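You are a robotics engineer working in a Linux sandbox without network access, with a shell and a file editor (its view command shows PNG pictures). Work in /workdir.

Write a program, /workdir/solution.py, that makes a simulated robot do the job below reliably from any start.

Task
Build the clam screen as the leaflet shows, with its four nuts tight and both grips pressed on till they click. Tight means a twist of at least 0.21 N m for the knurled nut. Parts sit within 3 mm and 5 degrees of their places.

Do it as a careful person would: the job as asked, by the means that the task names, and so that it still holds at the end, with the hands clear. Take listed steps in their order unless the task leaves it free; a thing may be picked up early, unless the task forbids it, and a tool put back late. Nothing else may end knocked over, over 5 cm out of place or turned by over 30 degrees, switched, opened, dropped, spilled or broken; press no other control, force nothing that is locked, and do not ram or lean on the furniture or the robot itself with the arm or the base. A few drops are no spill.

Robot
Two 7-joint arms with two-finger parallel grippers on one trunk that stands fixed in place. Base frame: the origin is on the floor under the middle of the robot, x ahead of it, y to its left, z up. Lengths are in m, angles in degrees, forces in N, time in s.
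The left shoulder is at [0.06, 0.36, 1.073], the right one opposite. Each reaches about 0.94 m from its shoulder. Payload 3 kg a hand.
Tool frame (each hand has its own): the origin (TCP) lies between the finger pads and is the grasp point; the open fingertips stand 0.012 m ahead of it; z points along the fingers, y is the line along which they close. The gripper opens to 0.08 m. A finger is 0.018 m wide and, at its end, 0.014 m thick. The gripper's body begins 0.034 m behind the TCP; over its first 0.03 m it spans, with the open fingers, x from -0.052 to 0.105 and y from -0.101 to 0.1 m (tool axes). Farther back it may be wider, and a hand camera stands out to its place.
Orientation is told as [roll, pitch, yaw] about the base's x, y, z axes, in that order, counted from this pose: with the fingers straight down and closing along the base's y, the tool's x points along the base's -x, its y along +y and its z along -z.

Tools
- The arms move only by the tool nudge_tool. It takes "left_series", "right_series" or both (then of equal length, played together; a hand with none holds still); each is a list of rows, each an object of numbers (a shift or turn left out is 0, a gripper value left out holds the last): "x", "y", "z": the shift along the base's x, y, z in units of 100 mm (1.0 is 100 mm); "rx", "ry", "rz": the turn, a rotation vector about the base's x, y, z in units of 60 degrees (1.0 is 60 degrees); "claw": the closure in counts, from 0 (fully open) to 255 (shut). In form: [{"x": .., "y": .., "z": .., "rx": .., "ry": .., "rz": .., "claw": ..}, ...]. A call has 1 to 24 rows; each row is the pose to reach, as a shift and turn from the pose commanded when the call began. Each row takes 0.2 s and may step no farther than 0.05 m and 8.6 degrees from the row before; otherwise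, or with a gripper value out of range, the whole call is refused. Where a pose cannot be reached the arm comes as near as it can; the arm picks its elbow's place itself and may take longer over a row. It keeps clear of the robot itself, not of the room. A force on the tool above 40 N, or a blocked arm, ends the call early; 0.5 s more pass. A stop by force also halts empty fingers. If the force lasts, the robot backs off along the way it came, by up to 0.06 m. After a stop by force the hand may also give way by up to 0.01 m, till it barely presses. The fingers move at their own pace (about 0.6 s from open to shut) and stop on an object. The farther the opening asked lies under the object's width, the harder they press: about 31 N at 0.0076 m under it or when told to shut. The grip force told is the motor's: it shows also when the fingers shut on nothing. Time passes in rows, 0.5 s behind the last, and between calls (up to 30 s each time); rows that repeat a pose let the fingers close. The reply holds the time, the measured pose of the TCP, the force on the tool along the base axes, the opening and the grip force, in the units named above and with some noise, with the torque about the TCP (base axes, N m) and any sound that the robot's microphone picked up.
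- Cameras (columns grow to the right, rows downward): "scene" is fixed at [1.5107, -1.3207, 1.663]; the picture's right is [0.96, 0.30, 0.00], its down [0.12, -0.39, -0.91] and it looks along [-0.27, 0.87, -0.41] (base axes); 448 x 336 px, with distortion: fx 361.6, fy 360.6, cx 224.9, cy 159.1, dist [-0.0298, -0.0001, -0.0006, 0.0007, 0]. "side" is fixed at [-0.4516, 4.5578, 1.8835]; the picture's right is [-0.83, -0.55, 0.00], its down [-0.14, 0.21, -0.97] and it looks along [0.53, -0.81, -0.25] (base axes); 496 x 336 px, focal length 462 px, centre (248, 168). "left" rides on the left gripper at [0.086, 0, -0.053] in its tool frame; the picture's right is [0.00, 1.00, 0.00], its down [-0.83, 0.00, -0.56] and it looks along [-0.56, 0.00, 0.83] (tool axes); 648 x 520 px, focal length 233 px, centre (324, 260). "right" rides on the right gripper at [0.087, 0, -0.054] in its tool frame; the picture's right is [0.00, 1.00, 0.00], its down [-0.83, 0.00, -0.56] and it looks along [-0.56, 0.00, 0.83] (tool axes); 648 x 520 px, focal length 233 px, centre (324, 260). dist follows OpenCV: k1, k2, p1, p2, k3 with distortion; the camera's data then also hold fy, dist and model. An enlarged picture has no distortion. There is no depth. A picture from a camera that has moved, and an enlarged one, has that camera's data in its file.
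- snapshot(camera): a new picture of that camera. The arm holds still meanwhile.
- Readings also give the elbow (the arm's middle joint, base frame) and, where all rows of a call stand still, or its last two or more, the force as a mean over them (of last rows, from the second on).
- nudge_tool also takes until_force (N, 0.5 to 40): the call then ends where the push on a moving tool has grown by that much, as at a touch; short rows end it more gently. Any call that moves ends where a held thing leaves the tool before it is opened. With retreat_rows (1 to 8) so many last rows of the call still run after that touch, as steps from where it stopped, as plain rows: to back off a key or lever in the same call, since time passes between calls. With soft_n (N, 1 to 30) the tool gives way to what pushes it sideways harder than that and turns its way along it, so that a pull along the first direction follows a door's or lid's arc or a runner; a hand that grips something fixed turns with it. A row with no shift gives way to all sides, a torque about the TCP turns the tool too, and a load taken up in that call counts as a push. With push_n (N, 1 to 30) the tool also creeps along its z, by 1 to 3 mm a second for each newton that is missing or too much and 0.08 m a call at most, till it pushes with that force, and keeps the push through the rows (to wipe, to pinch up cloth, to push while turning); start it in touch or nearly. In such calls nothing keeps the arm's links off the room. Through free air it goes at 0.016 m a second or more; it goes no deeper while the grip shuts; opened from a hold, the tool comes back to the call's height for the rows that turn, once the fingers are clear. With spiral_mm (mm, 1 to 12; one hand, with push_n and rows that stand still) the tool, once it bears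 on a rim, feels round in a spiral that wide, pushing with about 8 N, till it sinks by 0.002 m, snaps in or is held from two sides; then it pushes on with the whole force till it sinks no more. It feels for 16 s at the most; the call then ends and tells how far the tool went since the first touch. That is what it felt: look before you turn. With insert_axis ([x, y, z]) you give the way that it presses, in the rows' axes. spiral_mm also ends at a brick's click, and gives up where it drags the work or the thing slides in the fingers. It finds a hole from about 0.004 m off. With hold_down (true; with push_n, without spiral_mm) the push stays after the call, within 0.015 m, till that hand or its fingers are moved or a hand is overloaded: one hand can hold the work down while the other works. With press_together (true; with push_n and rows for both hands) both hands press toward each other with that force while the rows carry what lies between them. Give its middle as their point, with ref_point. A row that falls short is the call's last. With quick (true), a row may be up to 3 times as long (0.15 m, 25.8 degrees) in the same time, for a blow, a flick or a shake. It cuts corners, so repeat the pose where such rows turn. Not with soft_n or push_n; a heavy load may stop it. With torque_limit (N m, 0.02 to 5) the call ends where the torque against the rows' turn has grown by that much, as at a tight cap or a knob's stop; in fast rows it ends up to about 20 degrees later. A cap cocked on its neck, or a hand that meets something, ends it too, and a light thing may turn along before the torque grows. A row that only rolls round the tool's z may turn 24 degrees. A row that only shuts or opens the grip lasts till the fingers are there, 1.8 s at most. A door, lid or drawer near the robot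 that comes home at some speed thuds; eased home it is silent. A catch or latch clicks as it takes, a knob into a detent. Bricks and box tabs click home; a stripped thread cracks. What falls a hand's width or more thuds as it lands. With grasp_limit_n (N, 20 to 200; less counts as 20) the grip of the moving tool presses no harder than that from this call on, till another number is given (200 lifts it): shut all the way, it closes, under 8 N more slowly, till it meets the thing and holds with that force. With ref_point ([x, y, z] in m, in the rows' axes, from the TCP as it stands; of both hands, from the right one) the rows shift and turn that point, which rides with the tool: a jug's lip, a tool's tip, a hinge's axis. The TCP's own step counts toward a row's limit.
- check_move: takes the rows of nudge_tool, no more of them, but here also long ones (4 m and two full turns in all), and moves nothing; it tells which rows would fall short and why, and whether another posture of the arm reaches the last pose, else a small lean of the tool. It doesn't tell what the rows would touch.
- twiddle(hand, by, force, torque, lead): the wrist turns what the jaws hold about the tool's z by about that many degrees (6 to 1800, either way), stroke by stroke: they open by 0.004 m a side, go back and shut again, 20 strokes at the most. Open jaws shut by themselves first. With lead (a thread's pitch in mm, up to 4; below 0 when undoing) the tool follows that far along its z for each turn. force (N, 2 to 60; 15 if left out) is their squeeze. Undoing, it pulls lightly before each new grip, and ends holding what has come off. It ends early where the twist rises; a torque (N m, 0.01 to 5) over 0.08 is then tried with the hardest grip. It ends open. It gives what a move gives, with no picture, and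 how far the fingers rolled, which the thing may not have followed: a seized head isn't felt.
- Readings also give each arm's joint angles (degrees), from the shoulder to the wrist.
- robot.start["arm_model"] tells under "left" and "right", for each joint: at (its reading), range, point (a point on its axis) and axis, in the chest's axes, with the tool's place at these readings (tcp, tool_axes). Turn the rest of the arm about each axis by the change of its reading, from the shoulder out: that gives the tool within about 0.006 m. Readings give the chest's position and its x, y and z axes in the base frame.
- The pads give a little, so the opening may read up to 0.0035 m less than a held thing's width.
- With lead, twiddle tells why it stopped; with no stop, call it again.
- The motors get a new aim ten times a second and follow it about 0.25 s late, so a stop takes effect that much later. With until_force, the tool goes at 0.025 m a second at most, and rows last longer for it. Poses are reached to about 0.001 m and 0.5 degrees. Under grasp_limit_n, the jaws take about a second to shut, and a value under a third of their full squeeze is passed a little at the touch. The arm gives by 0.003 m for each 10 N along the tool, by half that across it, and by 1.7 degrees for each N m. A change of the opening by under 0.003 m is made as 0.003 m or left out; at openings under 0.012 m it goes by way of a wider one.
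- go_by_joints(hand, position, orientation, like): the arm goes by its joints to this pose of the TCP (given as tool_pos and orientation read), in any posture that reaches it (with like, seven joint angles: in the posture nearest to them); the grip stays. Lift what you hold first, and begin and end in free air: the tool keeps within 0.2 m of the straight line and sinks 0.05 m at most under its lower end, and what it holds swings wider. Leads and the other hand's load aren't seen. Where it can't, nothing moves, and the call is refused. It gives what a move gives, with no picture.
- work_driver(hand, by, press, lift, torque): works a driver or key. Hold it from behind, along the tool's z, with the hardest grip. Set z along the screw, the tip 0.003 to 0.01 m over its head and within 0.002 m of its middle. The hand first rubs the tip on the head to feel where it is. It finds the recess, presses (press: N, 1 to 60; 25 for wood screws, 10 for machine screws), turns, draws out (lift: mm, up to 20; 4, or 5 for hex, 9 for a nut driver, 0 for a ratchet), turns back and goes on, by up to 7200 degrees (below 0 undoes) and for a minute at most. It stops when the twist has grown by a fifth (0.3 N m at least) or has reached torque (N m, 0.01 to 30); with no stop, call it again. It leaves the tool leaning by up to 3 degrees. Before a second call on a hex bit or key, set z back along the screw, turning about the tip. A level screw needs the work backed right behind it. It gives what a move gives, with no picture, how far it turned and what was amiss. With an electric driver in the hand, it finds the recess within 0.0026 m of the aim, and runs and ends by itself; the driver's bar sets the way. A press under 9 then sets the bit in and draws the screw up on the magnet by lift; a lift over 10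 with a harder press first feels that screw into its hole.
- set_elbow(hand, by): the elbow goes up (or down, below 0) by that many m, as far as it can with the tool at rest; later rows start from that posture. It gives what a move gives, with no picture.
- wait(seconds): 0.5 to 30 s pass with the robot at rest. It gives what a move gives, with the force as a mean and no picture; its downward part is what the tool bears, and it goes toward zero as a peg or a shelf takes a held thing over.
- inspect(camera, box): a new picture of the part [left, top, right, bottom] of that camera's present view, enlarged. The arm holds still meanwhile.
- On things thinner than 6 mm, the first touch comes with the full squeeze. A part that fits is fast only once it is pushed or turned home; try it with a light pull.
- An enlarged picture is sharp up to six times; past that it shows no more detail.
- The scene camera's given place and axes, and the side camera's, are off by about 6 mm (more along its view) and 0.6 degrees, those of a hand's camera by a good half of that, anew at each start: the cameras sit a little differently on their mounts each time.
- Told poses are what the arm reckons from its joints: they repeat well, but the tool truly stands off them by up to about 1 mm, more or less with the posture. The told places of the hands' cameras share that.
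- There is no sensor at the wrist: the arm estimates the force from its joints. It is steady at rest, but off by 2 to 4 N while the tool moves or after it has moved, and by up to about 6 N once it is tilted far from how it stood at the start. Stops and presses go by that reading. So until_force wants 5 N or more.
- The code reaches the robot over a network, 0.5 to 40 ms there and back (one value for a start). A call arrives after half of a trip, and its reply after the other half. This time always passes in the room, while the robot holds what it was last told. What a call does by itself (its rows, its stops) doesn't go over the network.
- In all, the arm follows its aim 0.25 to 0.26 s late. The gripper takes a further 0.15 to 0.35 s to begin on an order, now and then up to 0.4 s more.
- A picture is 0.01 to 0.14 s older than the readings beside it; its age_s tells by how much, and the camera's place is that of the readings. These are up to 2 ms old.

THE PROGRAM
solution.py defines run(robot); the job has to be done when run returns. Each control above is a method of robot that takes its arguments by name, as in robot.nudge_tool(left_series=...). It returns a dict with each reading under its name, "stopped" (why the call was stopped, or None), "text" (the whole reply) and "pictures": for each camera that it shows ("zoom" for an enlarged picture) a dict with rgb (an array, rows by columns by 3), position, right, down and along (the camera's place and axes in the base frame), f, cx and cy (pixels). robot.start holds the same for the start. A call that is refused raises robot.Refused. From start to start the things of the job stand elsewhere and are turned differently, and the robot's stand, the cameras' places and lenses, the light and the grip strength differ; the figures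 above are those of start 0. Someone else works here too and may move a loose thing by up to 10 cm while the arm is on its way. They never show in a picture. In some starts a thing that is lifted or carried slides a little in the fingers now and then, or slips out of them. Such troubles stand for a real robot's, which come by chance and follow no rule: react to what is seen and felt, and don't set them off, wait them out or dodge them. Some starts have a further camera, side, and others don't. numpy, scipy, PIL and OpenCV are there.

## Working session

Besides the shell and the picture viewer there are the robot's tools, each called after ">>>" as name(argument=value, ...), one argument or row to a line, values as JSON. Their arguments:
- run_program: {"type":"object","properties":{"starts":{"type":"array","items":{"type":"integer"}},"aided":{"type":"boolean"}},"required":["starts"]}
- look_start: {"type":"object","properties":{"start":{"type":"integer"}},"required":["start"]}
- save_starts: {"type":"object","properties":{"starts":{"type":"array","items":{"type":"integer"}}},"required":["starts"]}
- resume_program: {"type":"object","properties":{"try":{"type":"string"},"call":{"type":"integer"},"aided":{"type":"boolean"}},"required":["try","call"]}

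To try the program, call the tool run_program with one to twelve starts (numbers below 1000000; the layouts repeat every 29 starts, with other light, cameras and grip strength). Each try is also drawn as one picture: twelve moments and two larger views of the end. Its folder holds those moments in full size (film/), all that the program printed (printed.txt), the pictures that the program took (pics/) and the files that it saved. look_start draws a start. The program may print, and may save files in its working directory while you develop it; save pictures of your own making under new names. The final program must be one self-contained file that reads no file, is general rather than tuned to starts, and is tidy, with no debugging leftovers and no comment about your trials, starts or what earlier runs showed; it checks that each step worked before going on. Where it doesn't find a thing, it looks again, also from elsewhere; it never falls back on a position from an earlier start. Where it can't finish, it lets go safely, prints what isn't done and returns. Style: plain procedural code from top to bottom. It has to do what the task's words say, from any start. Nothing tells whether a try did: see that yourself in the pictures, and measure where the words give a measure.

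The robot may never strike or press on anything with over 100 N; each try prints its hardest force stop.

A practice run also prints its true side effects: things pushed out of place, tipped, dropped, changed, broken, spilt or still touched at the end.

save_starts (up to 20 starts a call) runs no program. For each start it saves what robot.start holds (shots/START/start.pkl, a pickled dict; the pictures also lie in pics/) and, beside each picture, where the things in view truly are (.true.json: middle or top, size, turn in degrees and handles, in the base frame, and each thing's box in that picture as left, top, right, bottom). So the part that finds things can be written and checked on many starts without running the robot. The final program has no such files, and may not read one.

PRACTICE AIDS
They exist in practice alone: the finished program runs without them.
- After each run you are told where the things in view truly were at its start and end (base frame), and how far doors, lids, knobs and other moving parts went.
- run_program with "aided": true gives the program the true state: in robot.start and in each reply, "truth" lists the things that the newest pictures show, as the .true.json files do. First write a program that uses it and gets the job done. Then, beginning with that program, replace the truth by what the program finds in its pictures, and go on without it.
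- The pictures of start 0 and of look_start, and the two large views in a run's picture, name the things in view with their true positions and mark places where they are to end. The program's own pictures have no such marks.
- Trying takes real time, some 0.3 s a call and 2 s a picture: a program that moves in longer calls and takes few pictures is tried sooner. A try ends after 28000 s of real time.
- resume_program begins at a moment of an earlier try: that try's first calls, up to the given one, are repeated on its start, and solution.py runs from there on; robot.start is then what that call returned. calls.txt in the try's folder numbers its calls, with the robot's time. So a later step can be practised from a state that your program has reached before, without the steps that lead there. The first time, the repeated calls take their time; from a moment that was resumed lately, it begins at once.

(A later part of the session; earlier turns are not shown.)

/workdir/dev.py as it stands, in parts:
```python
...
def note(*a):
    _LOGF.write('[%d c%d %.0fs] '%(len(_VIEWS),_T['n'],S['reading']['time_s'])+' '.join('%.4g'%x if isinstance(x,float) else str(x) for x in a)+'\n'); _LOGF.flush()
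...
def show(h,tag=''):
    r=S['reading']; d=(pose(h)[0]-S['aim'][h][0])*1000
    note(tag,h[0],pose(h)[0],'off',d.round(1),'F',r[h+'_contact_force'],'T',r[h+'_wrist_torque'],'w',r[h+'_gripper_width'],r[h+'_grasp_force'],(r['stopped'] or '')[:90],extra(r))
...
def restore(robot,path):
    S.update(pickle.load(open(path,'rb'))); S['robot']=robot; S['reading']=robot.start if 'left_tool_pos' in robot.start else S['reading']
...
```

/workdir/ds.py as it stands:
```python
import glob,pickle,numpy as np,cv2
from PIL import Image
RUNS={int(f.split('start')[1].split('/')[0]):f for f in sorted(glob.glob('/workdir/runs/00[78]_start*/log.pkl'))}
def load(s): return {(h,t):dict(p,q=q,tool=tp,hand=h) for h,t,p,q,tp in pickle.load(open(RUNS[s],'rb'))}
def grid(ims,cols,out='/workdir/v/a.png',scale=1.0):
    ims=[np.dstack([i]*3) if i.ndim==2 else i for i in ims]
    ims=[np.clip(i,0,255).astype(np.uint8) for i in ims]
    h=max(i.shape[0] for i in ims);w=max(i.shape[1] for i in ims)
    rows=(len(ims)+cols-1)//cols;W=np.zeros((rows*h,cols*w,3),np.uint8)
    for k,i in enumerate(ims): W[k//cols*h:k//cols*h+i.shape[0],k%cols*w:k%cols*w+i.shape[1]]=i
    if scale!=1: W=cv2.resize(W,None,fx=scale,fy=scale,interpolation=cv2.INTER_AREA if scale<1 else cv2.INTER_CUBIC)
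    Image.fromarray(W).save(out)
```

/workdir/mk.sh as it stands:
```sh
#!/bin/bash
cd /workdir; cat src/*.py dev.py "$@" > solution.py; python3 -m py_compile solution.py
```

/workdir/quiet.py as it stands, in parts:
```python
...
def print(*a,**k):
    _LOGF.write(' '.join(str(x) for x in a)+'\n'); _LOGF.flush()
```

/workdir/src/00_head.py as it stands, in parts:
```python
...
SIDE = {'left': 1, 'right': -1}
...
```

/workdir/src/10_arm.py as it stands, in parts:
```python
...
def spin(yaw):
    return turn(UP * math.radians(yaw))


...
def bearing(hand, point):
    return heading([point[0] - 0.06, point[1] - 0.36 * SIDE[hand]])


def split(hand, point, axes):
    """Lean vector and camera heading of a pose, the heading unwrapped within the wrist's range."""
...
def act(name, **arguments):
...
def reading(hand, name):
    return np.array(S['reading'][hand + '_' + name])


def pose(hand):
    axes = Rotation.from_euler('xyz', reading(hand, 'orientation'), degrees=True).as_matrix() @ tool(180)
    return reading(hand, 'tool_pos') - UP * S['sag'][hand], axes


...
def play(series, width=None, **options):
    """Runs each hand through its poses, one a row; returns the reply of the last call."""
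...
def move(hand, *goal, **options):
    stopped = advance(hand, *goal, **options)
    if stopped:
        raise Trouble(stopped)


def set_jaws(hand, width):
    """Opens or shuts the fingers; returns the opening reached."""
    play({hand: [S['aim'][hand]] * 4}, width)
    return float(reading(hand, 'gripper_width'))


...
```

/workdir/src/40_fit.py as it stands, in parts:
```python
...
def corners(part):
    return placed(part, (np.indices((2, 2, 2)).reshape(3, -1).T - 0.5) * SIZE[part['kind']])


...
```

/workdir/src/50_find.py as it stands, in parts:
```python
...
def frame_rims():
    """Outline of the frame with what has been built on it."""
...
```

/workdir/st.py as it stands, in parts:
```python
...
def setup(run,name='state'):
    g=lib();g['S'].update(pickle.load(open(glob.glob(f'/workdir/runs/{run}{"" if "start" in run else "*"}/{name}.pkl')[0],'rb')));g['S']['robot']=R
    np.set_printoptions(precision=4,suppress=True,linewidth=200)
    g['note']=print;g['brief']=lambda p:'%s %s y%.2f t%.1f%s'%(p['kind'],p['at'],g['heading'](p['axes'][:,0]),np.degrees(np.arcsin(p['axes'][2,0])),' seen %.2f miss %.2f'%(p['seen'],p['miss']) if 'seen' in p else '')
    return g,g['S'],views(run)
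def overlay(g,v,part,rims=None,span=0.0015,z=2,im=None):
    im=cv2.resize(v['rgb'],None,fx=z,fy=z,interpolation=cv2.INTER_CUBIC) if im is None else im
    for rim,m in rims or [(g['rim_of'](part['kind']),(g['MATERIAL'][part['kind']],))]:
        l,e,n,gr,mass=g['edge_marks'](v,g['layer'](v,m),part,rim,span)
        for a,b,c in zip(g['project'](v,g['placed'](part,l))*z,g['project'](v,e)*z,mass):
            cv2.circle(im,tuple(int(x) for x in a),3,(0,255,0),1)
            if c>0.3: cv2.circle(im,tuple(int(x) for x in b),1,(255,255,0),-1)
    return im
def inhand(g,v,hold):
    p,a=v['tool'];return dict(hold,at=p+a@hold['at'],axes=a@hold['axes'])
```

View /workdir/v/a.png

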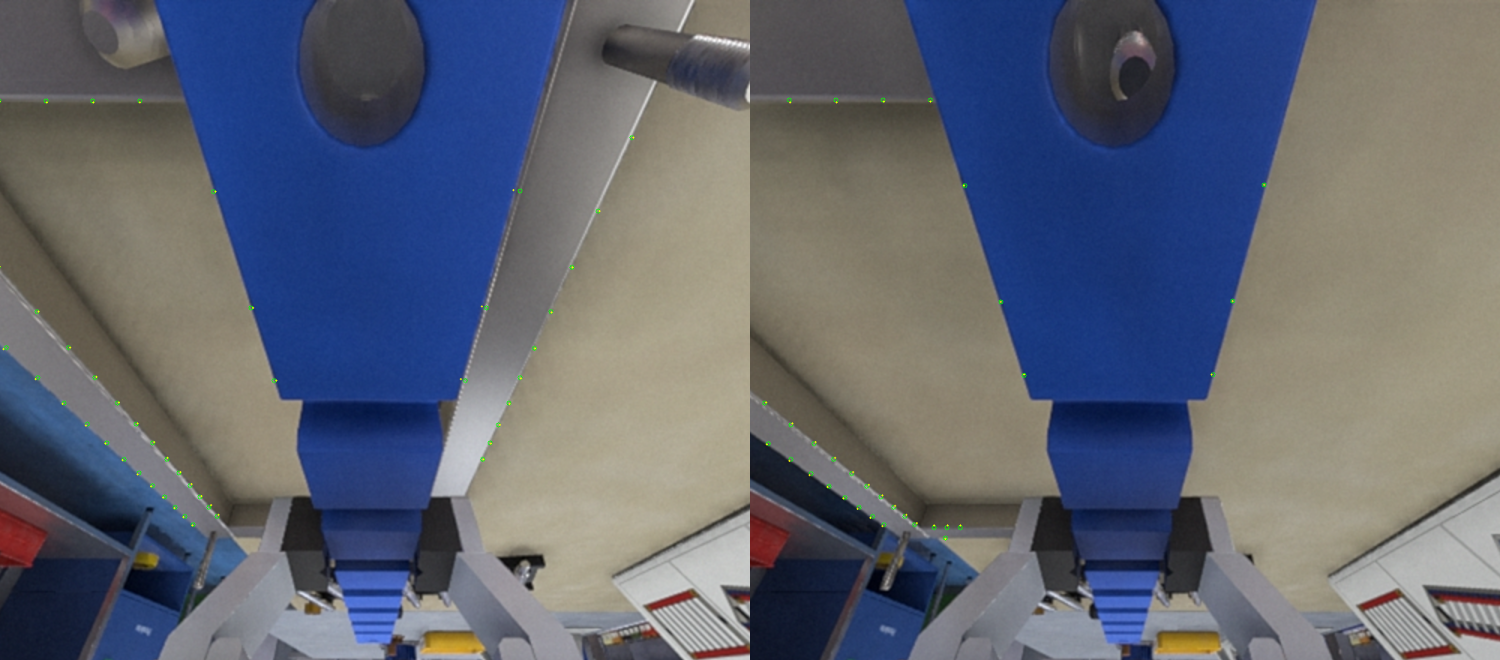

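```bash
cd /workdir && awk '/plan .* nut/{n++} n>=1' runs/017_start5/log.txt | grep -E "plan|frame frame|down|carried" | sed 's/ T \[.*//;s/seen [0-9.]* miss [0-9.]* nut/nut/' | cut -c1-130 | head -48; grep -h "frame frame" runs/017_*/log.txt | awk '{for(i=1;i<=NF;i++) if($i=="seen") printf "%.1f\n",$(i+1)}' | sort | uniq -c | tr '\n' ' '
```

```text
[120 c452 803s] plan 1.985 left nut [0.6979 0.5359 0.7305] y0.00 t-0.0 nut [0.7378 0.1231 0.7742] y89.50 t-0.1 [ 0.  0. -0.]
[123 c463 828s] carried E-0,-1,-0 t1 w 0.0273 26.7
[124 c465 829s] carried E0,-1,-0 t1 w 0.0273 26.7
[124 c465 829s] frame frame [ 0.6522 -0.0106  0.73  ] y89.88 t-0.0 seen 0.66 miss 1.40 E-1,1,0 y0 t0 [0.11 0.29 2.04]
[124 c467 833s] down 6.0 [0.8 0.  0.3] True
[124 c491 1041s] plan 1.637 right nut [ 0.592  -0.2386  0.7326] y0.00 t-0.0 nut [ 0.7369 -0.1457  0.774 ] y89.88 t-0.0 [ 0.  0. -0
[127 c503 1062s] carried X w 0.0269 27.5
[128 c505 1063s] carried X w 0.0269 26.9
[128 c505 1063s] frame frame [ 0.6515 -0.0106  0.73  ] y90.03 t-0.0 seen 0.53 miss 1.57 E-0,-0,0 y-1 t0 [0.09 0.21 1.69]
[128 c507 1067s] down 13.0 [ 0.6  1.5 -0.1] True
[129 c510 1069s] carried X w 0.0269 27.0
[130 c512 1071s] carried X w 0.0269 27.2
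[130 c512 1071s] frame frame [ 0.6516 -0.0106  0.73  ] y89.98 t-0.0 seen 0.58 miss 1.41 E-1,-0,0 y-1 t0 [0.09 0.2  1.62]
[130 c514 1074s] down 11.4 [-0.6  1.1 -1.3] True
[131 c517 1077s] carried X w 0.0269 27.1
[132 c519 1078s] carried X w 0.0269 26.9
[132 c519 1078s] frame frame [ 0.6513 -0.0106  0.73  ] y90.01 t-0.0 seen 0.54 miss 1.56 E-0,-0,0 y-1 t0 [0.09 0.2  1.63]
[132 c521 1082s] down 12.7 [0.7 1.7 0.2] True
[136 c539 1118s] plan 1.638 right nut [ 0.5922 -0.2383  0.7331] y-0.00 t-0.0 nut [ 0.7354 -0.1467  0.7744] y89.46 t-0.1 [-0.  0.  
[139 c551 1145s] carried X w 0.0277 27.1
[140 c553 1146s] carried X w 0.0277 27.0
[140 c553 1146s] frame frame [ 0.6623 -0.0109  0.73  ] y89.06 t-0.0 seen 0.62 miss 1.36 E-11,-0,0 y-0 t0 [0.07 0.21 1.41]
[144 c570 1183s] plan 1.639 right nut [ 0.5927 -0.2382  0.7337] y0.00 t-0.0 nut [ 0.7349 -0.1472  0.7739] y89.32 t0.0 [ 0.  0. -0.
[147 c581 1208s] carried X w 0.0269 26.8
[148 c583 1209s] carried X w 0.0269 26.6
[148 c583 1209s] frame frame [ 0.6542 -0.0107  0.73  ] y89.31 t0.0 seen 0.65 miss 1.43 E-3,-0,0 y-0 t0 [0.07 0.43 1.85]
[148 c585 1213s] down 13.8 [ 2.1 -0.2 -1.6] True
[149 c588 1215s] carried X w 0.0269 27.2
[150 c590 1216s] carried X w 0.0269 27.3
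[150 c590 1216s] frame frame [ 0.6504 -0.0109  0.73  ] y89.40 t0.0 seen 0.65 miss 1.45 E1,-0,0 y-0 t0 [0.08 0.38 1.9 ]
[150 c592 1220s] down 5.8 [ 0.8  2.5 -3.1] True
[150 c665 1537s] TROUBLE a nut does not get tight screw_down < put_in < fill < build
[156 c684 1576s] frame frame [ 0.6498 -0.012   0.73  ] y88.45 t0.0 seen 0.46 miss 1.73 E1,-0,0 y1 t0 [0.25 0.16 1.99]
[156 c751 1857s] plan 1.819 right nut [ 0.651  -0.2244  0.7323] y-0.00 t-0.0 nut [0.5685 0.1252 0.774 ] y148.45 t0.0 [-0.  0.  0.]
[159 c763 1880s] carried X w 0.0273 26.4
[160 c765 1882s] carried X w 0.0273 26.8
[160 c765 1882s] frame frame [ 0.6608 -0.0126  0.73  ] y88.96 t-0.0 seen 0.56 miss 1.68 E-11,-0,0 y-1 t0 [0.22 0.27 1.91]
[164 c781 1912s] plan 1.817 right nut [ 0.6506 -0.2251  0.7334] y0.00 t0.0 nut [0.569  0.124  0.7742] y128.46 t-0.1 [-0. -0.  0.]
[167 c793 1940s] carried X w 0.0273 27.0
[168 c795 1941s] carried X w 0.0273 27.1
[168 c795 1941s] frame frame [ 0.6603 -0.013   0.73  ] y88.78 t-0.0 seen 0.64 miss 1.62 E-10,0,0 y-1 t0 [0.17 0.24 2.06]
[172 c812 1974s] plan 1.82 right nut [ 0.6512 -0.2234  0.7324] y-0.00 t-0.0 nut [0.5693 0.1244 0.7738] y88.33 t0.1 [-0.  0.  0.]
[175 c824 1999s] carried X w 0.0273 27.0
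[176 c826 2000s] carried X w 0.0273 26.2
[176 c826 2000s] frame frame [ 0.6507 -0.0144  0.73  ] y88.17 t-0.0 seen 0.59 miss 1.56 E-1,1,0 y-0 t0 [0.33 0.21 2.73]
[176 c828 2004s] down 6.6 [-0.8  3.1  0. ] True
[176 c894 2374s] TROUBLE a nut does not get tight screw_down < put_in < fill < build
[182 c911 2405s] frame frame [ 0.6508 -0.0139  0.73  ] y88.66 t-0.0 seen 0.63 miss 1.40 E-1,-0,0 y-1 t0 [0.07 0.16 1.26]
      4 0.2       1 0.3       3 0.4       6 0.5      28 0.6      79 0.7      42 0.8      22 0.9      24 1.0 
```

```bash
cd /workdir && cat > t18.py <<'E'
from st import *
g,S,V=setup('017_start5');globals().update({k:x for k,x in g.items() if k not in('S',)})
ims=[]
for i in (126,127,139,189):
    v=V[i];F=v['frame']
    for s,f in zip(S['seats'],v['filled']): s['filled']=f
    v['hidden']=[corners(inhand(g,v,v['held']))]
    ims.append(overlay(g,v,F,frame_rims(),z=2,span=0.003)[:880])
grid(ims,2,scale=0.6)
E
python3 t18.py
```

```text
(no output)
```

View /workdir/v/a.png

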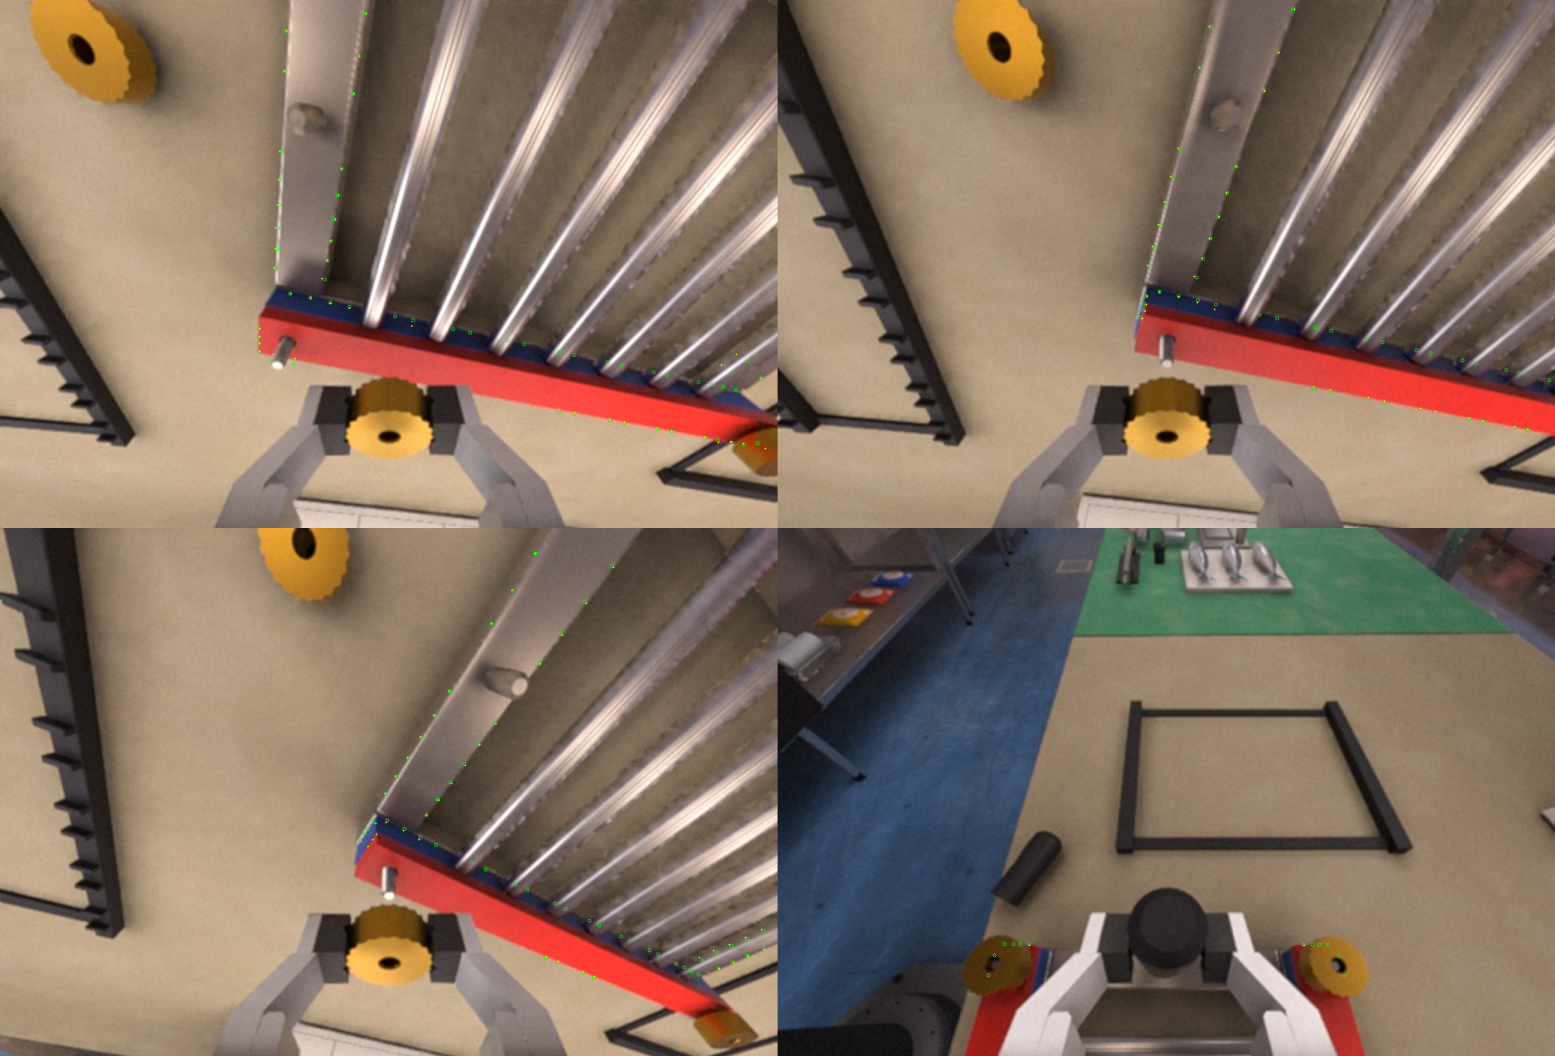

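```bash
cd /workdir && sed -n 465,472p runs/017_start5/calls.txt; cat > e6.py <<'E'
def tz(hand,n=12):
    t=[]
    for _ in range(n): act('wait',seconds=0.5); t.append(reading(hand,'wrist_torque')[2])
    return '%.3f sd %.3f'%(np.mean(t),np.std(t))
def nut(hand):
    act('snapshot',camera=hand); p=pose(hand)[0]
    t=min([t for t in _T['truth'] if t['name']=='knurled nut'],key=lambda t:np.linalg.norm(t['centre']-p))
    return t['yaw'],t['centre'][2],'tool',round(split(hand,*pose(hand))[1],1),round(split(hand,*S['aim'][hand])[1],1)
@guarded
def run(robot):
    restore(robot,'/workdir/runs/017_start5/red.pkl'); h='left'
    act('wait',seconds=0.5); S['aim']={k:pose(k) for k in SIDE}
    note('rest',tz(h,20))
    t=[]
    for _ in range(6): act('wait',seconds=4); t.append(reading(h,'wrist_torque')[2])
    note('long waits',np.array(t)); note(S['reading']['text'][:600])
    for _ in range(4):
        r=act('twiddle',hand=h,by=1800,lead=1.0,torque=0.21); S['aim'][h]=pose(h); show(h,'twiddle'); note(nut(h))
        if r['stopped']: break
    p,a=S['aim'][h]
    ahead = split(h,p,a)[1] - bearing(h,p) - 135
    move(h,p,spin(60-ahead)@a); note('open after ccw',tz(h))
    move(h,p,spin(-15)@S['aim'][h][1]); note('open after cw',tz(h))
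    set_jaws(h,0); note('shut',tz(h),nut(h),reading(h,'grasp_force'))
    for d in (5,5,5,5,10,10,20,20):
        move(h,p,spin(-d)@S['aim'][h][1]); note('turn',d,tz(h),nut(h))
    t=[]
    for _ in range(24):
        play({h:[(p,spin(-2)@S['aim'][h][1])]}); t.append(reading(h,'wrist_torque')[2])
    note('creep',np.mean(t),np.std(t),nut(h))
    set_jaws(h,0.042); note('open',tz(h),nut(h))
    t=[]
    for _ in range(24):
        play({h:[(p,spin(-1)@S['aim'][h][1])]}); t.append(reading(h,'wrist_torque')[2])
    note('creep open',np.mean(t),np.std(t),nut(h))
    for lim in (0.15,0.2,0.25,0.3):
        move(h,p,spin(40)@S['aim'][h][1]); set_jaws(h,0); a0=split(h,*pose(h))[1]; A=S['aim'][h][1]
        r=play({h:[(p,spin(-2*i)@A) for i in range(1,21)]},torque_limit=lim); note('limit',lim,r['stopped'],round(split(h,*pose(h))[1]-a0,1),nut(h)); set_jaws(h,0.042)
    r=act('twiddle',hand=h,by=360,lead=1.0,torque=0.21); S['aim'][h]=pose(h); show(h,'twiddle'); note(nut(h))
E
./mk.sh e6.py
```

```text
465 829.3 s snapshot
466 830.6 s nudge_tool
467 833.2 s nudge_tool
468 896.9 s twiddle
469 958.2 s twiddle
470 1017.0 s twiddle
471 1020.1 s nudge_tool
472 1021.9 s nudge_tool
```

>>> resume_program(
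  try="017_start5",
  call=467,
  aided=true,
)

```text
start 5: the program ran to its end; ended at 1278 s after 271 calls; force stops 0; side effects: none; picture: runs/018_start5/film.png
truly, at the start (base frame, m): screen frame middle [0.805, -0.002, 0.749], turned 90.0 degrees; notched strip middle [0.796, 0.207, 0.737], turned 10.0 degrees; clamp strip middle [0.738, 0.286, 0.736], turned -1.0 degrees; notched strip middle [0.739, 0.34, 0.74], turned -1.0 degrees; clamp strip middle [0.739, 0.454, 0.731], turned 158.0 degrees; screen bar middle [0.643, -0.365, 0.738], turned 5.0 degrees; screen bar middle [0.686, -0.361, 0.738], turned 5.0 degrees; screen bar middle [0.729, -0.358, 0.738], turned 5.0 degrees; screen bar middle [0.772, -0.354, 0.738], turned 5.0 degrees; screen bar middle [0.815, -0.35, 0.738], turned 5.0 degrees; screen bar middle [0.858, -0.346, 0.738], turned 5.0 degrees; screen bar middle [0.902, -0.343, 0.738], turned -175.0 degrees; hand grip middle [0.548, 0.201, 0.732], turned -117.0 degrees; hand grip middle [0.585, 0.064, 0.732], turned 29.0 degrees; knurled nut middle [0.613, 0.125, 0.729], turned 77.0 degrees; knurled nut middle [0.636, -0.026, 0.729], turned -98.0 degrees
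truly, at the end (base frame, m): screen frame middle [0.651, -0.01, 0.749], turned 90.0 degrees; notched strip middle [0.566, -0.011, 0.748], turned 90.0 degrees; clamp strip middle [0.736, -0.011, 0.76], turned -90.0 degrees; notched strip middle [0.736, -0.012, 0.748], turned -90.0 degrees; clamp strip middle [0.566, -0.011, 0.76], turned 90.0 degrees; screen bar middle [0.65, -0.077, 0.752], turned 90.0 degrees; screen bar middle [0.651, -0.11, 0.752], turned 90.0 degrees; screen bar middle [0.651, -0.045, 0.752], turned 90.0 degrees; screen bar middle [0.65, -0.011, 0.752], turned 90.0 degrees; screen bar middle [0.65, 0.021, 0.752], turned 90.0 degrees; screen bar middle [0.651, 0.054, 0.752], turned 90.0 degrees; screen bar middle [0.651, 0.087, 0.752], turned -90.0 degrees; hand grip middle [0.548, 0.201, 0.732], turned -117.0 degrees; hand grip middle [0.601, -0.506, 0.732], turned 65.0 degrees; knurled nut middle [0.76, 0.512, 0.729], turned 90.0 degrees; knurled nut middle [0.737, 0.124, 0.774], turned -12.0 degrees
```

```bash
cd /workdir && sed 's/twiddle l.*\] w /twiddle w /' runs/018_start5/log.txt | cut -c1-200 | grep -v "^right_\|^left_joint\|^left_elbow"
```

```text
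[0 c21 855s] rest -0.106 sd 0.007
[0 c27 882s] long waits [-0.11 -0.1  -0.1  -0.1  -0.11 -0.11]
[0 c27 882s] time_s: 882.0
left_tool_pos: [0.7379, 0.1244, 0.7859]
left_orientation: [0.2, 0.1, -75.2]
left_contact_force: [1.1, -0.1, 0.2]
left_mean force: [1.05, -0.11, 0.28]
left_wrist_torque: [0.0, 0.0, -0.11]
left_gripper_width: 0.0269
left_grasp_force: 27.1
[0 c28 945s] twiddle w 0.0429 0  fingers rolled: 1050.0 | strokes: 7
[0 c29 945s] (30.0, 0.777, 'tool', -45.5, -45.5)
[0 c30 1007s] twiddle w 0.0417 0  fingers rolled: 910.0 | strokes: 6
[0 c31 1007s] (-161.0, 0.774, 'tool', -55.9, -55.9)
[0 c32 1040s] twiddle w 0.0417 0 the twist at the wrist rose to the torque asked for fingers rolled: 184.0 | strokes: 4
[0 c33 1040s] (-4.0, 0.774, 'tool', 101.0, 101.0)
[0 c46 1055s] open after ccw -0.093 sd 0.006
[0 c59 1068s] open after cw -0.006 sd 0.005
[0 c73 1082s] shut -0.061 sd 0.149 (-4.0, 0.774, 'tool', 160.9, 160.8) 27.0
[0 c87 1096s] turn 5 -0.053 sd 0.136 (-8.0, 0.774, 'tool', 156.1, 155.8)
[0 c101 1109s] turn 5 0.020 sd 0.104 (-11.0, 0.774, 'tool', 151.3, 150.8)
[0 c115 1122s] turn 5 0.051 sd 0.105 (-11.0, 0.774, 'tool', 146.2, 145.8)
[0 c129 1136s] turn 5 -0.018 sd 0.113 (-11.0, 0.774, 'tool', 140.8, 140.8)
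[0 c143 1149s] turn 10 0.023 sd 0.091 (-11.0, 0.774, 'tool', 130.8, 130.8)
[0 c157 1163s] turn 10 -0.023 sd 0.083 (-12.0, 0.774, 'tool', 121.2, 120.8)
[0 c171 1177s] turn 20 -0.131 sd 0.086 (-11.0, 0.774, 'tool', 100.7, 100.8)
[0 c185 1190s] turn 20 0.008 sd 0.024 (-11.0, 0.774, 'tool', 81.1, 80.8)
[0 c210 1208s] creep 0.08667 0.1741 (-12.0, 0.774, 'tool', 33.3, 32.8)
[0 c224 1222s] open -0.058 sd 0.004 (-12.0, 0.774, 'tool', 33.0, 32.8)
[0 c249 1240s] creep open -0.1325 0.07854 (-12.0, 0.774, 'tool', 8.9, 8.8)
[0 c253 1244s] limit 0.15 stopped in row 2 (left hand): the torque grew by the amount asked; the commanded pose is now the measured one -0.6 (-12.0, 0.774, 'tool', 48.3, 48.3)
[0 c258 1250s] limit 0.2 stopped in row 2 (left hand): the torque grew by the amount asked; the commanded pose is now the measured one -0.5 (-12.0, 0.774, 'tool', 88.5, 88.5)
[0 c263 1256s] limit 0.25 stopped in row 5 (left hand): the torque grew by the amount asked; the commanded pose is now the measured one -6.2 (-12.0, 0.774, 'tool', 122.4, 122.4)
[0 c268 1264s] limit 0.3 stopped in row 8 (left hand): the torque grew by the amount asked; the commanded pose is now the measured one -11 (-12.0, 0.774, 'tool', 151.7, 151.7)
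[0 c270 1278s] twiddle w 0.0421 0.1 the twist at the wrist rose to the torque asked for fingers rolled: 1.0 | strokes: 2
[0 c271 1278s] (-12.0, 0.774, 'tool', 150.3, 150.3)
[0 c271 1278s] END
```

```bash
cd /workdir && for s in 6 8; do grep -B3 -A2 "!! nudge_tool stopped" runs/017_start$s/log.txt | sed 's/ T \[[^]]*\]//' | cut -c1-210; done; echo; grep -h " carried E" runs/017_*/log.txt | awk '{print $5}' | sed 's/E//' | awk -F, '{m=0;for(i=1;i<=3;i++){a=$i<0?-$i:$i; if(a>m)m=a}; print m}' | sort -n | uniq -c | tr '\n' ';'; echo; for f in runs/017_*/log.txt; do grep -m1 gripped $f | sed 's/.*w [0-9.]* //' | cut -c1-5; done | tr '\n' ' '
```

```text
[19 c51 95s] shift left 2.961 nut [0.68  0.516 0.729] y14.12 t0.0
[21 c55 102s] take left nut [0.6347 0.0309 0.7309] y0.00 t-0.0 seen 0.95 miss 1.22 -> nut [0.6343 0.0308 0.729 ] y0.00 t-0.0 seen 0.83 miss 1.59 X hold [0.     0.     0.0055] 0.042 1.987
[21 c58 107s] gripped l [0.6339 0.0312 0.7338] off [-0.4  0.4 -0.7] F [0.2, 0.2, 1.2] w 0.0268 23.5  
[21 c59 109s] !! nudge_tool stopped in row 6 (left hand): the held thing left the tool; the commanded pose is now the measured one
[21 c59 109s] TROUBLE stopped in row 6 (left hand): the held thing left the tool; the commanded pose is now the measured one move < lift < shift_part < bring_frame < build
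[25 c70 126s] stock frame [0.7807 0.0831 0.7302] y93.49 t-0.0 seen 0.92 miss 1.21 bl bl re re ba ba ba ba ba ba ba nu nu nu nu gr gr  ['E-2,-0,-1 y-0 t0', 'E-2,-0,0 y-0 t0', 'E-1,-0,1 y-0 t0', 'E-1,-1,-0 y-0 t0
--
[143 c517 938s] plan 3.897 left blue [0.7554 0.0395 0.7583] y94.44 t-0.2 seen 0.83 miss 0.93 blue [0.7557 0.0408 0.7484] y94.26 t-0.0 [20.  2. -0.]
[145 c521 942s] take left blue [0.7554 0.0395 0.7583] y94.44 t-0.2 seen 0.83 miss 0.93 -> blue [0.7556 0.0397 0.7583] y94.48 t0.1 seen 0.79 miss 1.10 E-1,0,-10 y-0 t0 hold [-0.0804  0.     -0.0204] 0.036 3.897
[145 c524 948s] gripped l [0.7492 0.1222 0.7674] off [0.1 0.3 0.6] F [-2.2, 0.0, 1.2] w 0.0212 22.6  
[145 c526 950s] !! nudge_tool stopped in row 4 (left hand): the held thing left the tool; the commanded pose is now the measured one
[145 c526 950s] TROUBLE stopped in row 4 (left hand): the held thing left the tool; the commanded pose is now the measured one travel < hover < put_in < fill < build
[149 c538 971s] seated blue [0.576  0.0249 0.7503] y97.17 t0.4 seen 0.78 miss 1.73 3.9 [0.3 0.2 0.7 0.1 5.8 1.7 0.1]
[47 c166 312s] plan 2.288 right blue [ 0.7413 -0.0175  0.7501] y98.34 t0.5 seen 0.91 miss 0.63 blue [ 0.7387 -0.0181  0.7478] y98.28 t0.1 [ 0.  0. -0.]
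[49 c171 328s] take right blue [ 0.7413 -0.0175  0.7501] y98.34 t0.5 seen 0.91 miss 0.63 -> blue [ 0.742  -0.0179  0.754 ] y97.93 t2.0 seen 0.66 miss 1.72 E-0,-1,-6 y0 t0 hold [-0.05   0.     0.006] 0.036 2.288
[49 c174 333s] gripped r [ 0.7487 -0.0667  0.7582] off [-0.3  0.9 -0. ] F [-1.9, 1.4, 1.2] w 0.0218 40.3  
[49 c175 335s] !! nudge_tool stopped in row 6 (right hand): the held thing left the tool; the commanded pose is now the measured one
[49 c175 335s] TROUBLE stopped in row 6 (right hand): the held thing left the tool; the commanded pose is now the measured one move < lift < fill < build
[53 c187 356s] seated blue [ 0.5717 -0.0416  0.7478] y98.13 t0.3 seen 0.95 miss 0.51 3.0 [0.4 0.3 0.7 0.1 5.7 2.5 0.1]

     49 0;    156 1;     25 2;     29 3;     41 4;     33 5;     19 6;     20 7;      3 8;      3 9;      2 11;      3 12;      6 13;      1 17;      1 23;      1 24;
30.9  36.1  30.1  25.1  31.7  42.1  36.3  40.8  27   23.1  40.3  32.2  
```

```bash
cd /workdir && cat > t19.py <<'E'
from st import *
ims=[]
def pic(g,way=None):
    S=g['S'];top=g['heights'](g['things']());im=np.dstack([np.clip((top-0.715)*6000,0,255)*(S['top']>0)]*3)
    if way is not None:
        P=g['frame_points'](way[-1],g['lattice']((-.15,.15),(-.097,.097),(0,0),step=0.01));im[g['cell_of'](P)]=(255,0,0)
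    return im[::-1,::-1]
if __name__=='__main__':
    g,S,V=setup('017_start4','stock2');way=g['plan_slide']();print(g['place_of'](S['frame']),way[-1]);ims.append(pic(g,way))
    g,S,V=setup('017_start10','stock1');ims.append(pic(g))
    for p in g['loose']('blue'):
        w=g['ways_to_take']('left',p,True);print(g['brief'](p),len(w),[(x['at'].round(3),round(x['cost'],1)) for x in w[:5]])
    grid(ims,1,scale=1.2)
E
python3 t19.py
```

```text
[ 0.8055 -0.1779  9.5675] [ 0.67   -0.04   89.5675]
blue [0.8    0.2451 0.7374] y-0.01 t-0.3 seen 0.79 miss 1.42 0 []
```

View /workdir/v/a.png

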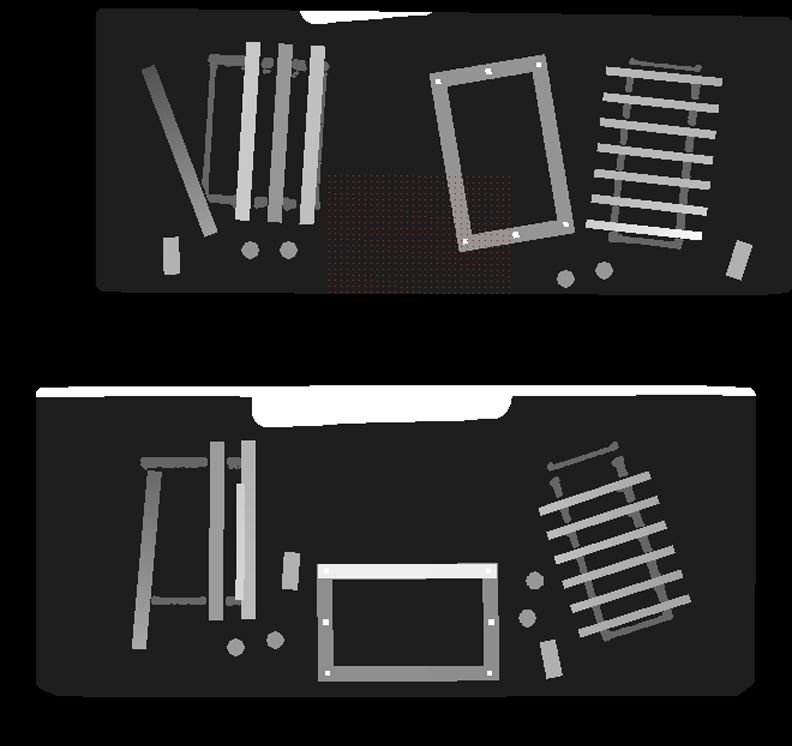

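```bash
cd /workdir && grep -hE "plan|twiddle|CHECK" runs/014_start2/log.txt runs/015_start2/log.txt | cut -c1-140 | tail -8; tail -3 runs/015_start2/calls.txt; grep -n twiddle runs/015_start2/calls.txt;  grep -E "shift|take.*nut" runs/012_start2/log.txt | cut -c1-120; head -c 300 runs/016_start2/calls.txt; wc -l runs/016_start2/calls.txt
```

```text
[0 538s] plan 0 left nut [ 0.572  -0.1949  0.7315] y-0.00 t-0.0 seen 0.92 miss 1.11 nut [0.7407 0.1378 0.774 ] y92.14 t0.0 [0.     0.     0.
[6 561s] CHECKPOINT touch 560.8
[12 904s] CHECKPOINT nut 903.8
[0 750s] CHECKPOINT snug 749.5
372 765.0 s nudge_tool
373 765.0 s snapshot
374 766.7 s nudge_tool
348:348 624.4 s twiddle
349:349 684.7 s twiddle
350:350 748.5 s twiddle
[17 61s] shift left 0.7796 nut [0.612 0.502 0.729] y14.43 t0.0
[19 78s] take left nut [0.6327 0.1128 0.7312] y0.00 t0.0 seen 0.94 miss 0.84 -> nut [0.6334 0.113  0.729 ] y-0.00 t-0.0 
[19 93s] shift left 0.9991 grip [0.69   0.522  0.7325] y14.42 t0.0
[21 118s] shift left 1.237 nut [0.566 0.21  0.729] y-16.51 t0.0
[23 124s] take left nut [ 0.6398 -0.0337  0.731 ] y0.00 t-0.0 seen 0.98 miss 1.24 -> nut [ 0.6407 -0.0335  0.729 ] y0.00
[23 139s] shift right 1.386 grip [ 0.614  -0.444   0.7325] y-8.62 t0.0
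[25 150s] shift right 0.6547 nut [ 0.616 -0.428  0.729] y-6.97 t0.0
[27 157s] take right nut [ 0.643  -0.1018  0.7313] y-0.00 t-0.0 seen 0.83 miss 1.48 -> nut [ 0.6422 -0.1017  0.729 ] y0.
[27 171s] shift right 0.727 grip [ 0.692  -0.454   0.7325] y-8.46 t0.0
[36 238s] held blue [ 0.6754 -0.0002  0.7993] y92.21 t-0.2 seen 1.00 miss 0.10 shift [-0.23 -0.04  0.51] [-0.   -0.49 -0
[37 239s] held blue [0.7457 0.0031 0.8002] y92.15 t0.0 seen 1.00 miss 0.06 shift [-0.    0.06  0.31] [ 0.    0.1  -0.04]
[43 264s] held blue [ 0.6452 -0.0014  0.7991] y91.77 t-0.1 seen 1.00 miss 0.09 shift [-0.  -0.1  0.4] [ 0.   -0.28  0.03
[44 266s] held blue [ 0.5758 -0.0039  0.7998] y92.26 t0.1 seen 1.00 miss 0.05 shift [-0.   -0.    0.22] [-0.    0.08  0.
[48 272s] held blue [ 0.6474 -0.0005  0.7989] y92.28 t0.2 seen 1.00 miss 0.06 shift [-0.    0.03  0.25] [-0.    0.12 -0.
[49 273s] held blue [ 0.5776 -0.003   0.7994] y92.26 t0.3 seen 1.00 miss 0.03 shift [-0.   -0.04  0.17] [-0.    0.07  0.
[55 302s] held bar [0.6616 0.0006 0.7984] y-179.24 t-1.5 seen 0.80 miss 1.49 shift [ 0.01 -0.93 -1.01] [0.   1.52 1.14]
[56 304s] held bar [ 0.6637 -0.0333  0.7984] y-178.07 t-0.8 seen 0.90 miss 1.09 shift [-0.02  0.06 -0.79] [-0.02  0.89 -
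[60 312s] held bar [ 0.6601 -0.0015  0.7977] y-177.80 t-0.6 seen 0.80 miss 1.55 shift [-0.04  0.59 -0.57] [-0.02  0.43 -
[61 314s] held bar [ 0.6608 -0.0331  0.7984] y-178.32 t-0.6 seen 0.90 miss 1.02 shift [-0.02 -0.63 -0.66] [0.02 0.48 0.5
[65 322s] held bar [ 0.6592 -0.0026  0.7981] y-176.71 t-0.4 seen 0.80 miss 1.36 shift [-0.05  0.78 -0.54] [-0.06  0.33 -
[66 323s] held bar [ 0.6612 -0.0349  0.7977] y-178.31 t-0.1 seen 0.90 miss 1.16 shift [-0.02 -0.67 -0.46] [0.04 0.02 0.6
[70 330s] held bar [ 0.6599 -0.0023  0.7982] y-176.89 t0.2 seen 0.80 miss 1.26 shift [-0.04  0.66 -0.37] [-0.05 -0.13 -0
[71 332s] held bar [ 0.6614 -0.034   0.7979] y-177.63 t0.5 seen 0.90 miss 1.07 shift [-0.02 -0.35 -0.27] [ 0.02 -0.28  0
1 2.9 s nudge_tool
2 6.8 s nudge_tool
3 6.8 s snapshot
4 9.3 s nudge_tool
5 9.3 s snapshot
6 13.0 s nudge_tool
7 17.5 s nudge_tool
8 17.5 s snapshot
9 20.6 s nudge_tool
10 20.6 s snapshot
11 23.5 s nudge_tool
12 23.5 s snapshot
13 25.5 s nudge_tool
14 25.5 s snapshot
15 28.9 s nudge_tool
16 28.9 s s426 runs/016_start2/calls.txt
```

```bash
cd /workdir && ls && wc -l src/*.py dev.py && cat mk.sh && cat ed.py
```

```text
__pycache__
base.py
cal0.py
dev.py
ds.py
e1.py
e2.py
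e3.py
e4.py
e5.py
e6.py
ed.py
kin.py
lg.py
mk.sh
mont.py
pics
quiet.py
runs
shots
solution.py
src
src_v1
st.py
start0
t1.py
t10.py
t11.py
t12.py
t13.py
t14.py
t15.py
t16.py
t17.py
t18.py
t19.py
t2.py
t3.py
t4.py
t5.py
t6.py
t7.py
t8.py
t9.py
truths.py
v
   32 src/00_head.py
  178 src/10_arm.py
   76 src/20_see.py
  140 src/30_chart.py
  126 src/40_fit.py
  113 src/50_find.py
  247 src/60_plan.py
  270 src/70_handle.py
  205 src/80_build.py
   82 src/90_run.py
   44 dev.py
 1513 total
#!/bin/bash
cd /workdir; cat src/*.py dev.py "$@" > solution.py; python3 -m py_compile solution.py
def sub(f,a,b,n=1):
    f='/workdir/src/'+f if not f.startswith('/') else f
    import glob; f=glob.glob(f+'*')[0]
    s=open(f).read(); assert s.count(a)>=1,(f,a); assert n==0 or s.count(a)==n,(f,a,s.count(a)); open(f,'w').write(s.replace(a,b))
def func(f,name,new):
    import glob,re; f=glob.glob('/workdir/src/'+f+'*')[0]; s=open(f).read()
    i=s.index('def '+name+'('); m=re.search(r'\n\n\n',s[i:]); j=i+m.end() if m else len(s)
    open(f,'w').write(s[:i]+(new.strip('\n')+'\n\n\n' if new.strip() else '')+s[j:])
def add(f,new):
    import glob; f=glob.glob('/workdir/src/'+f+'*')[0]; open(f,'a').write(new.strip('\n')+'\n\n\n')
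```

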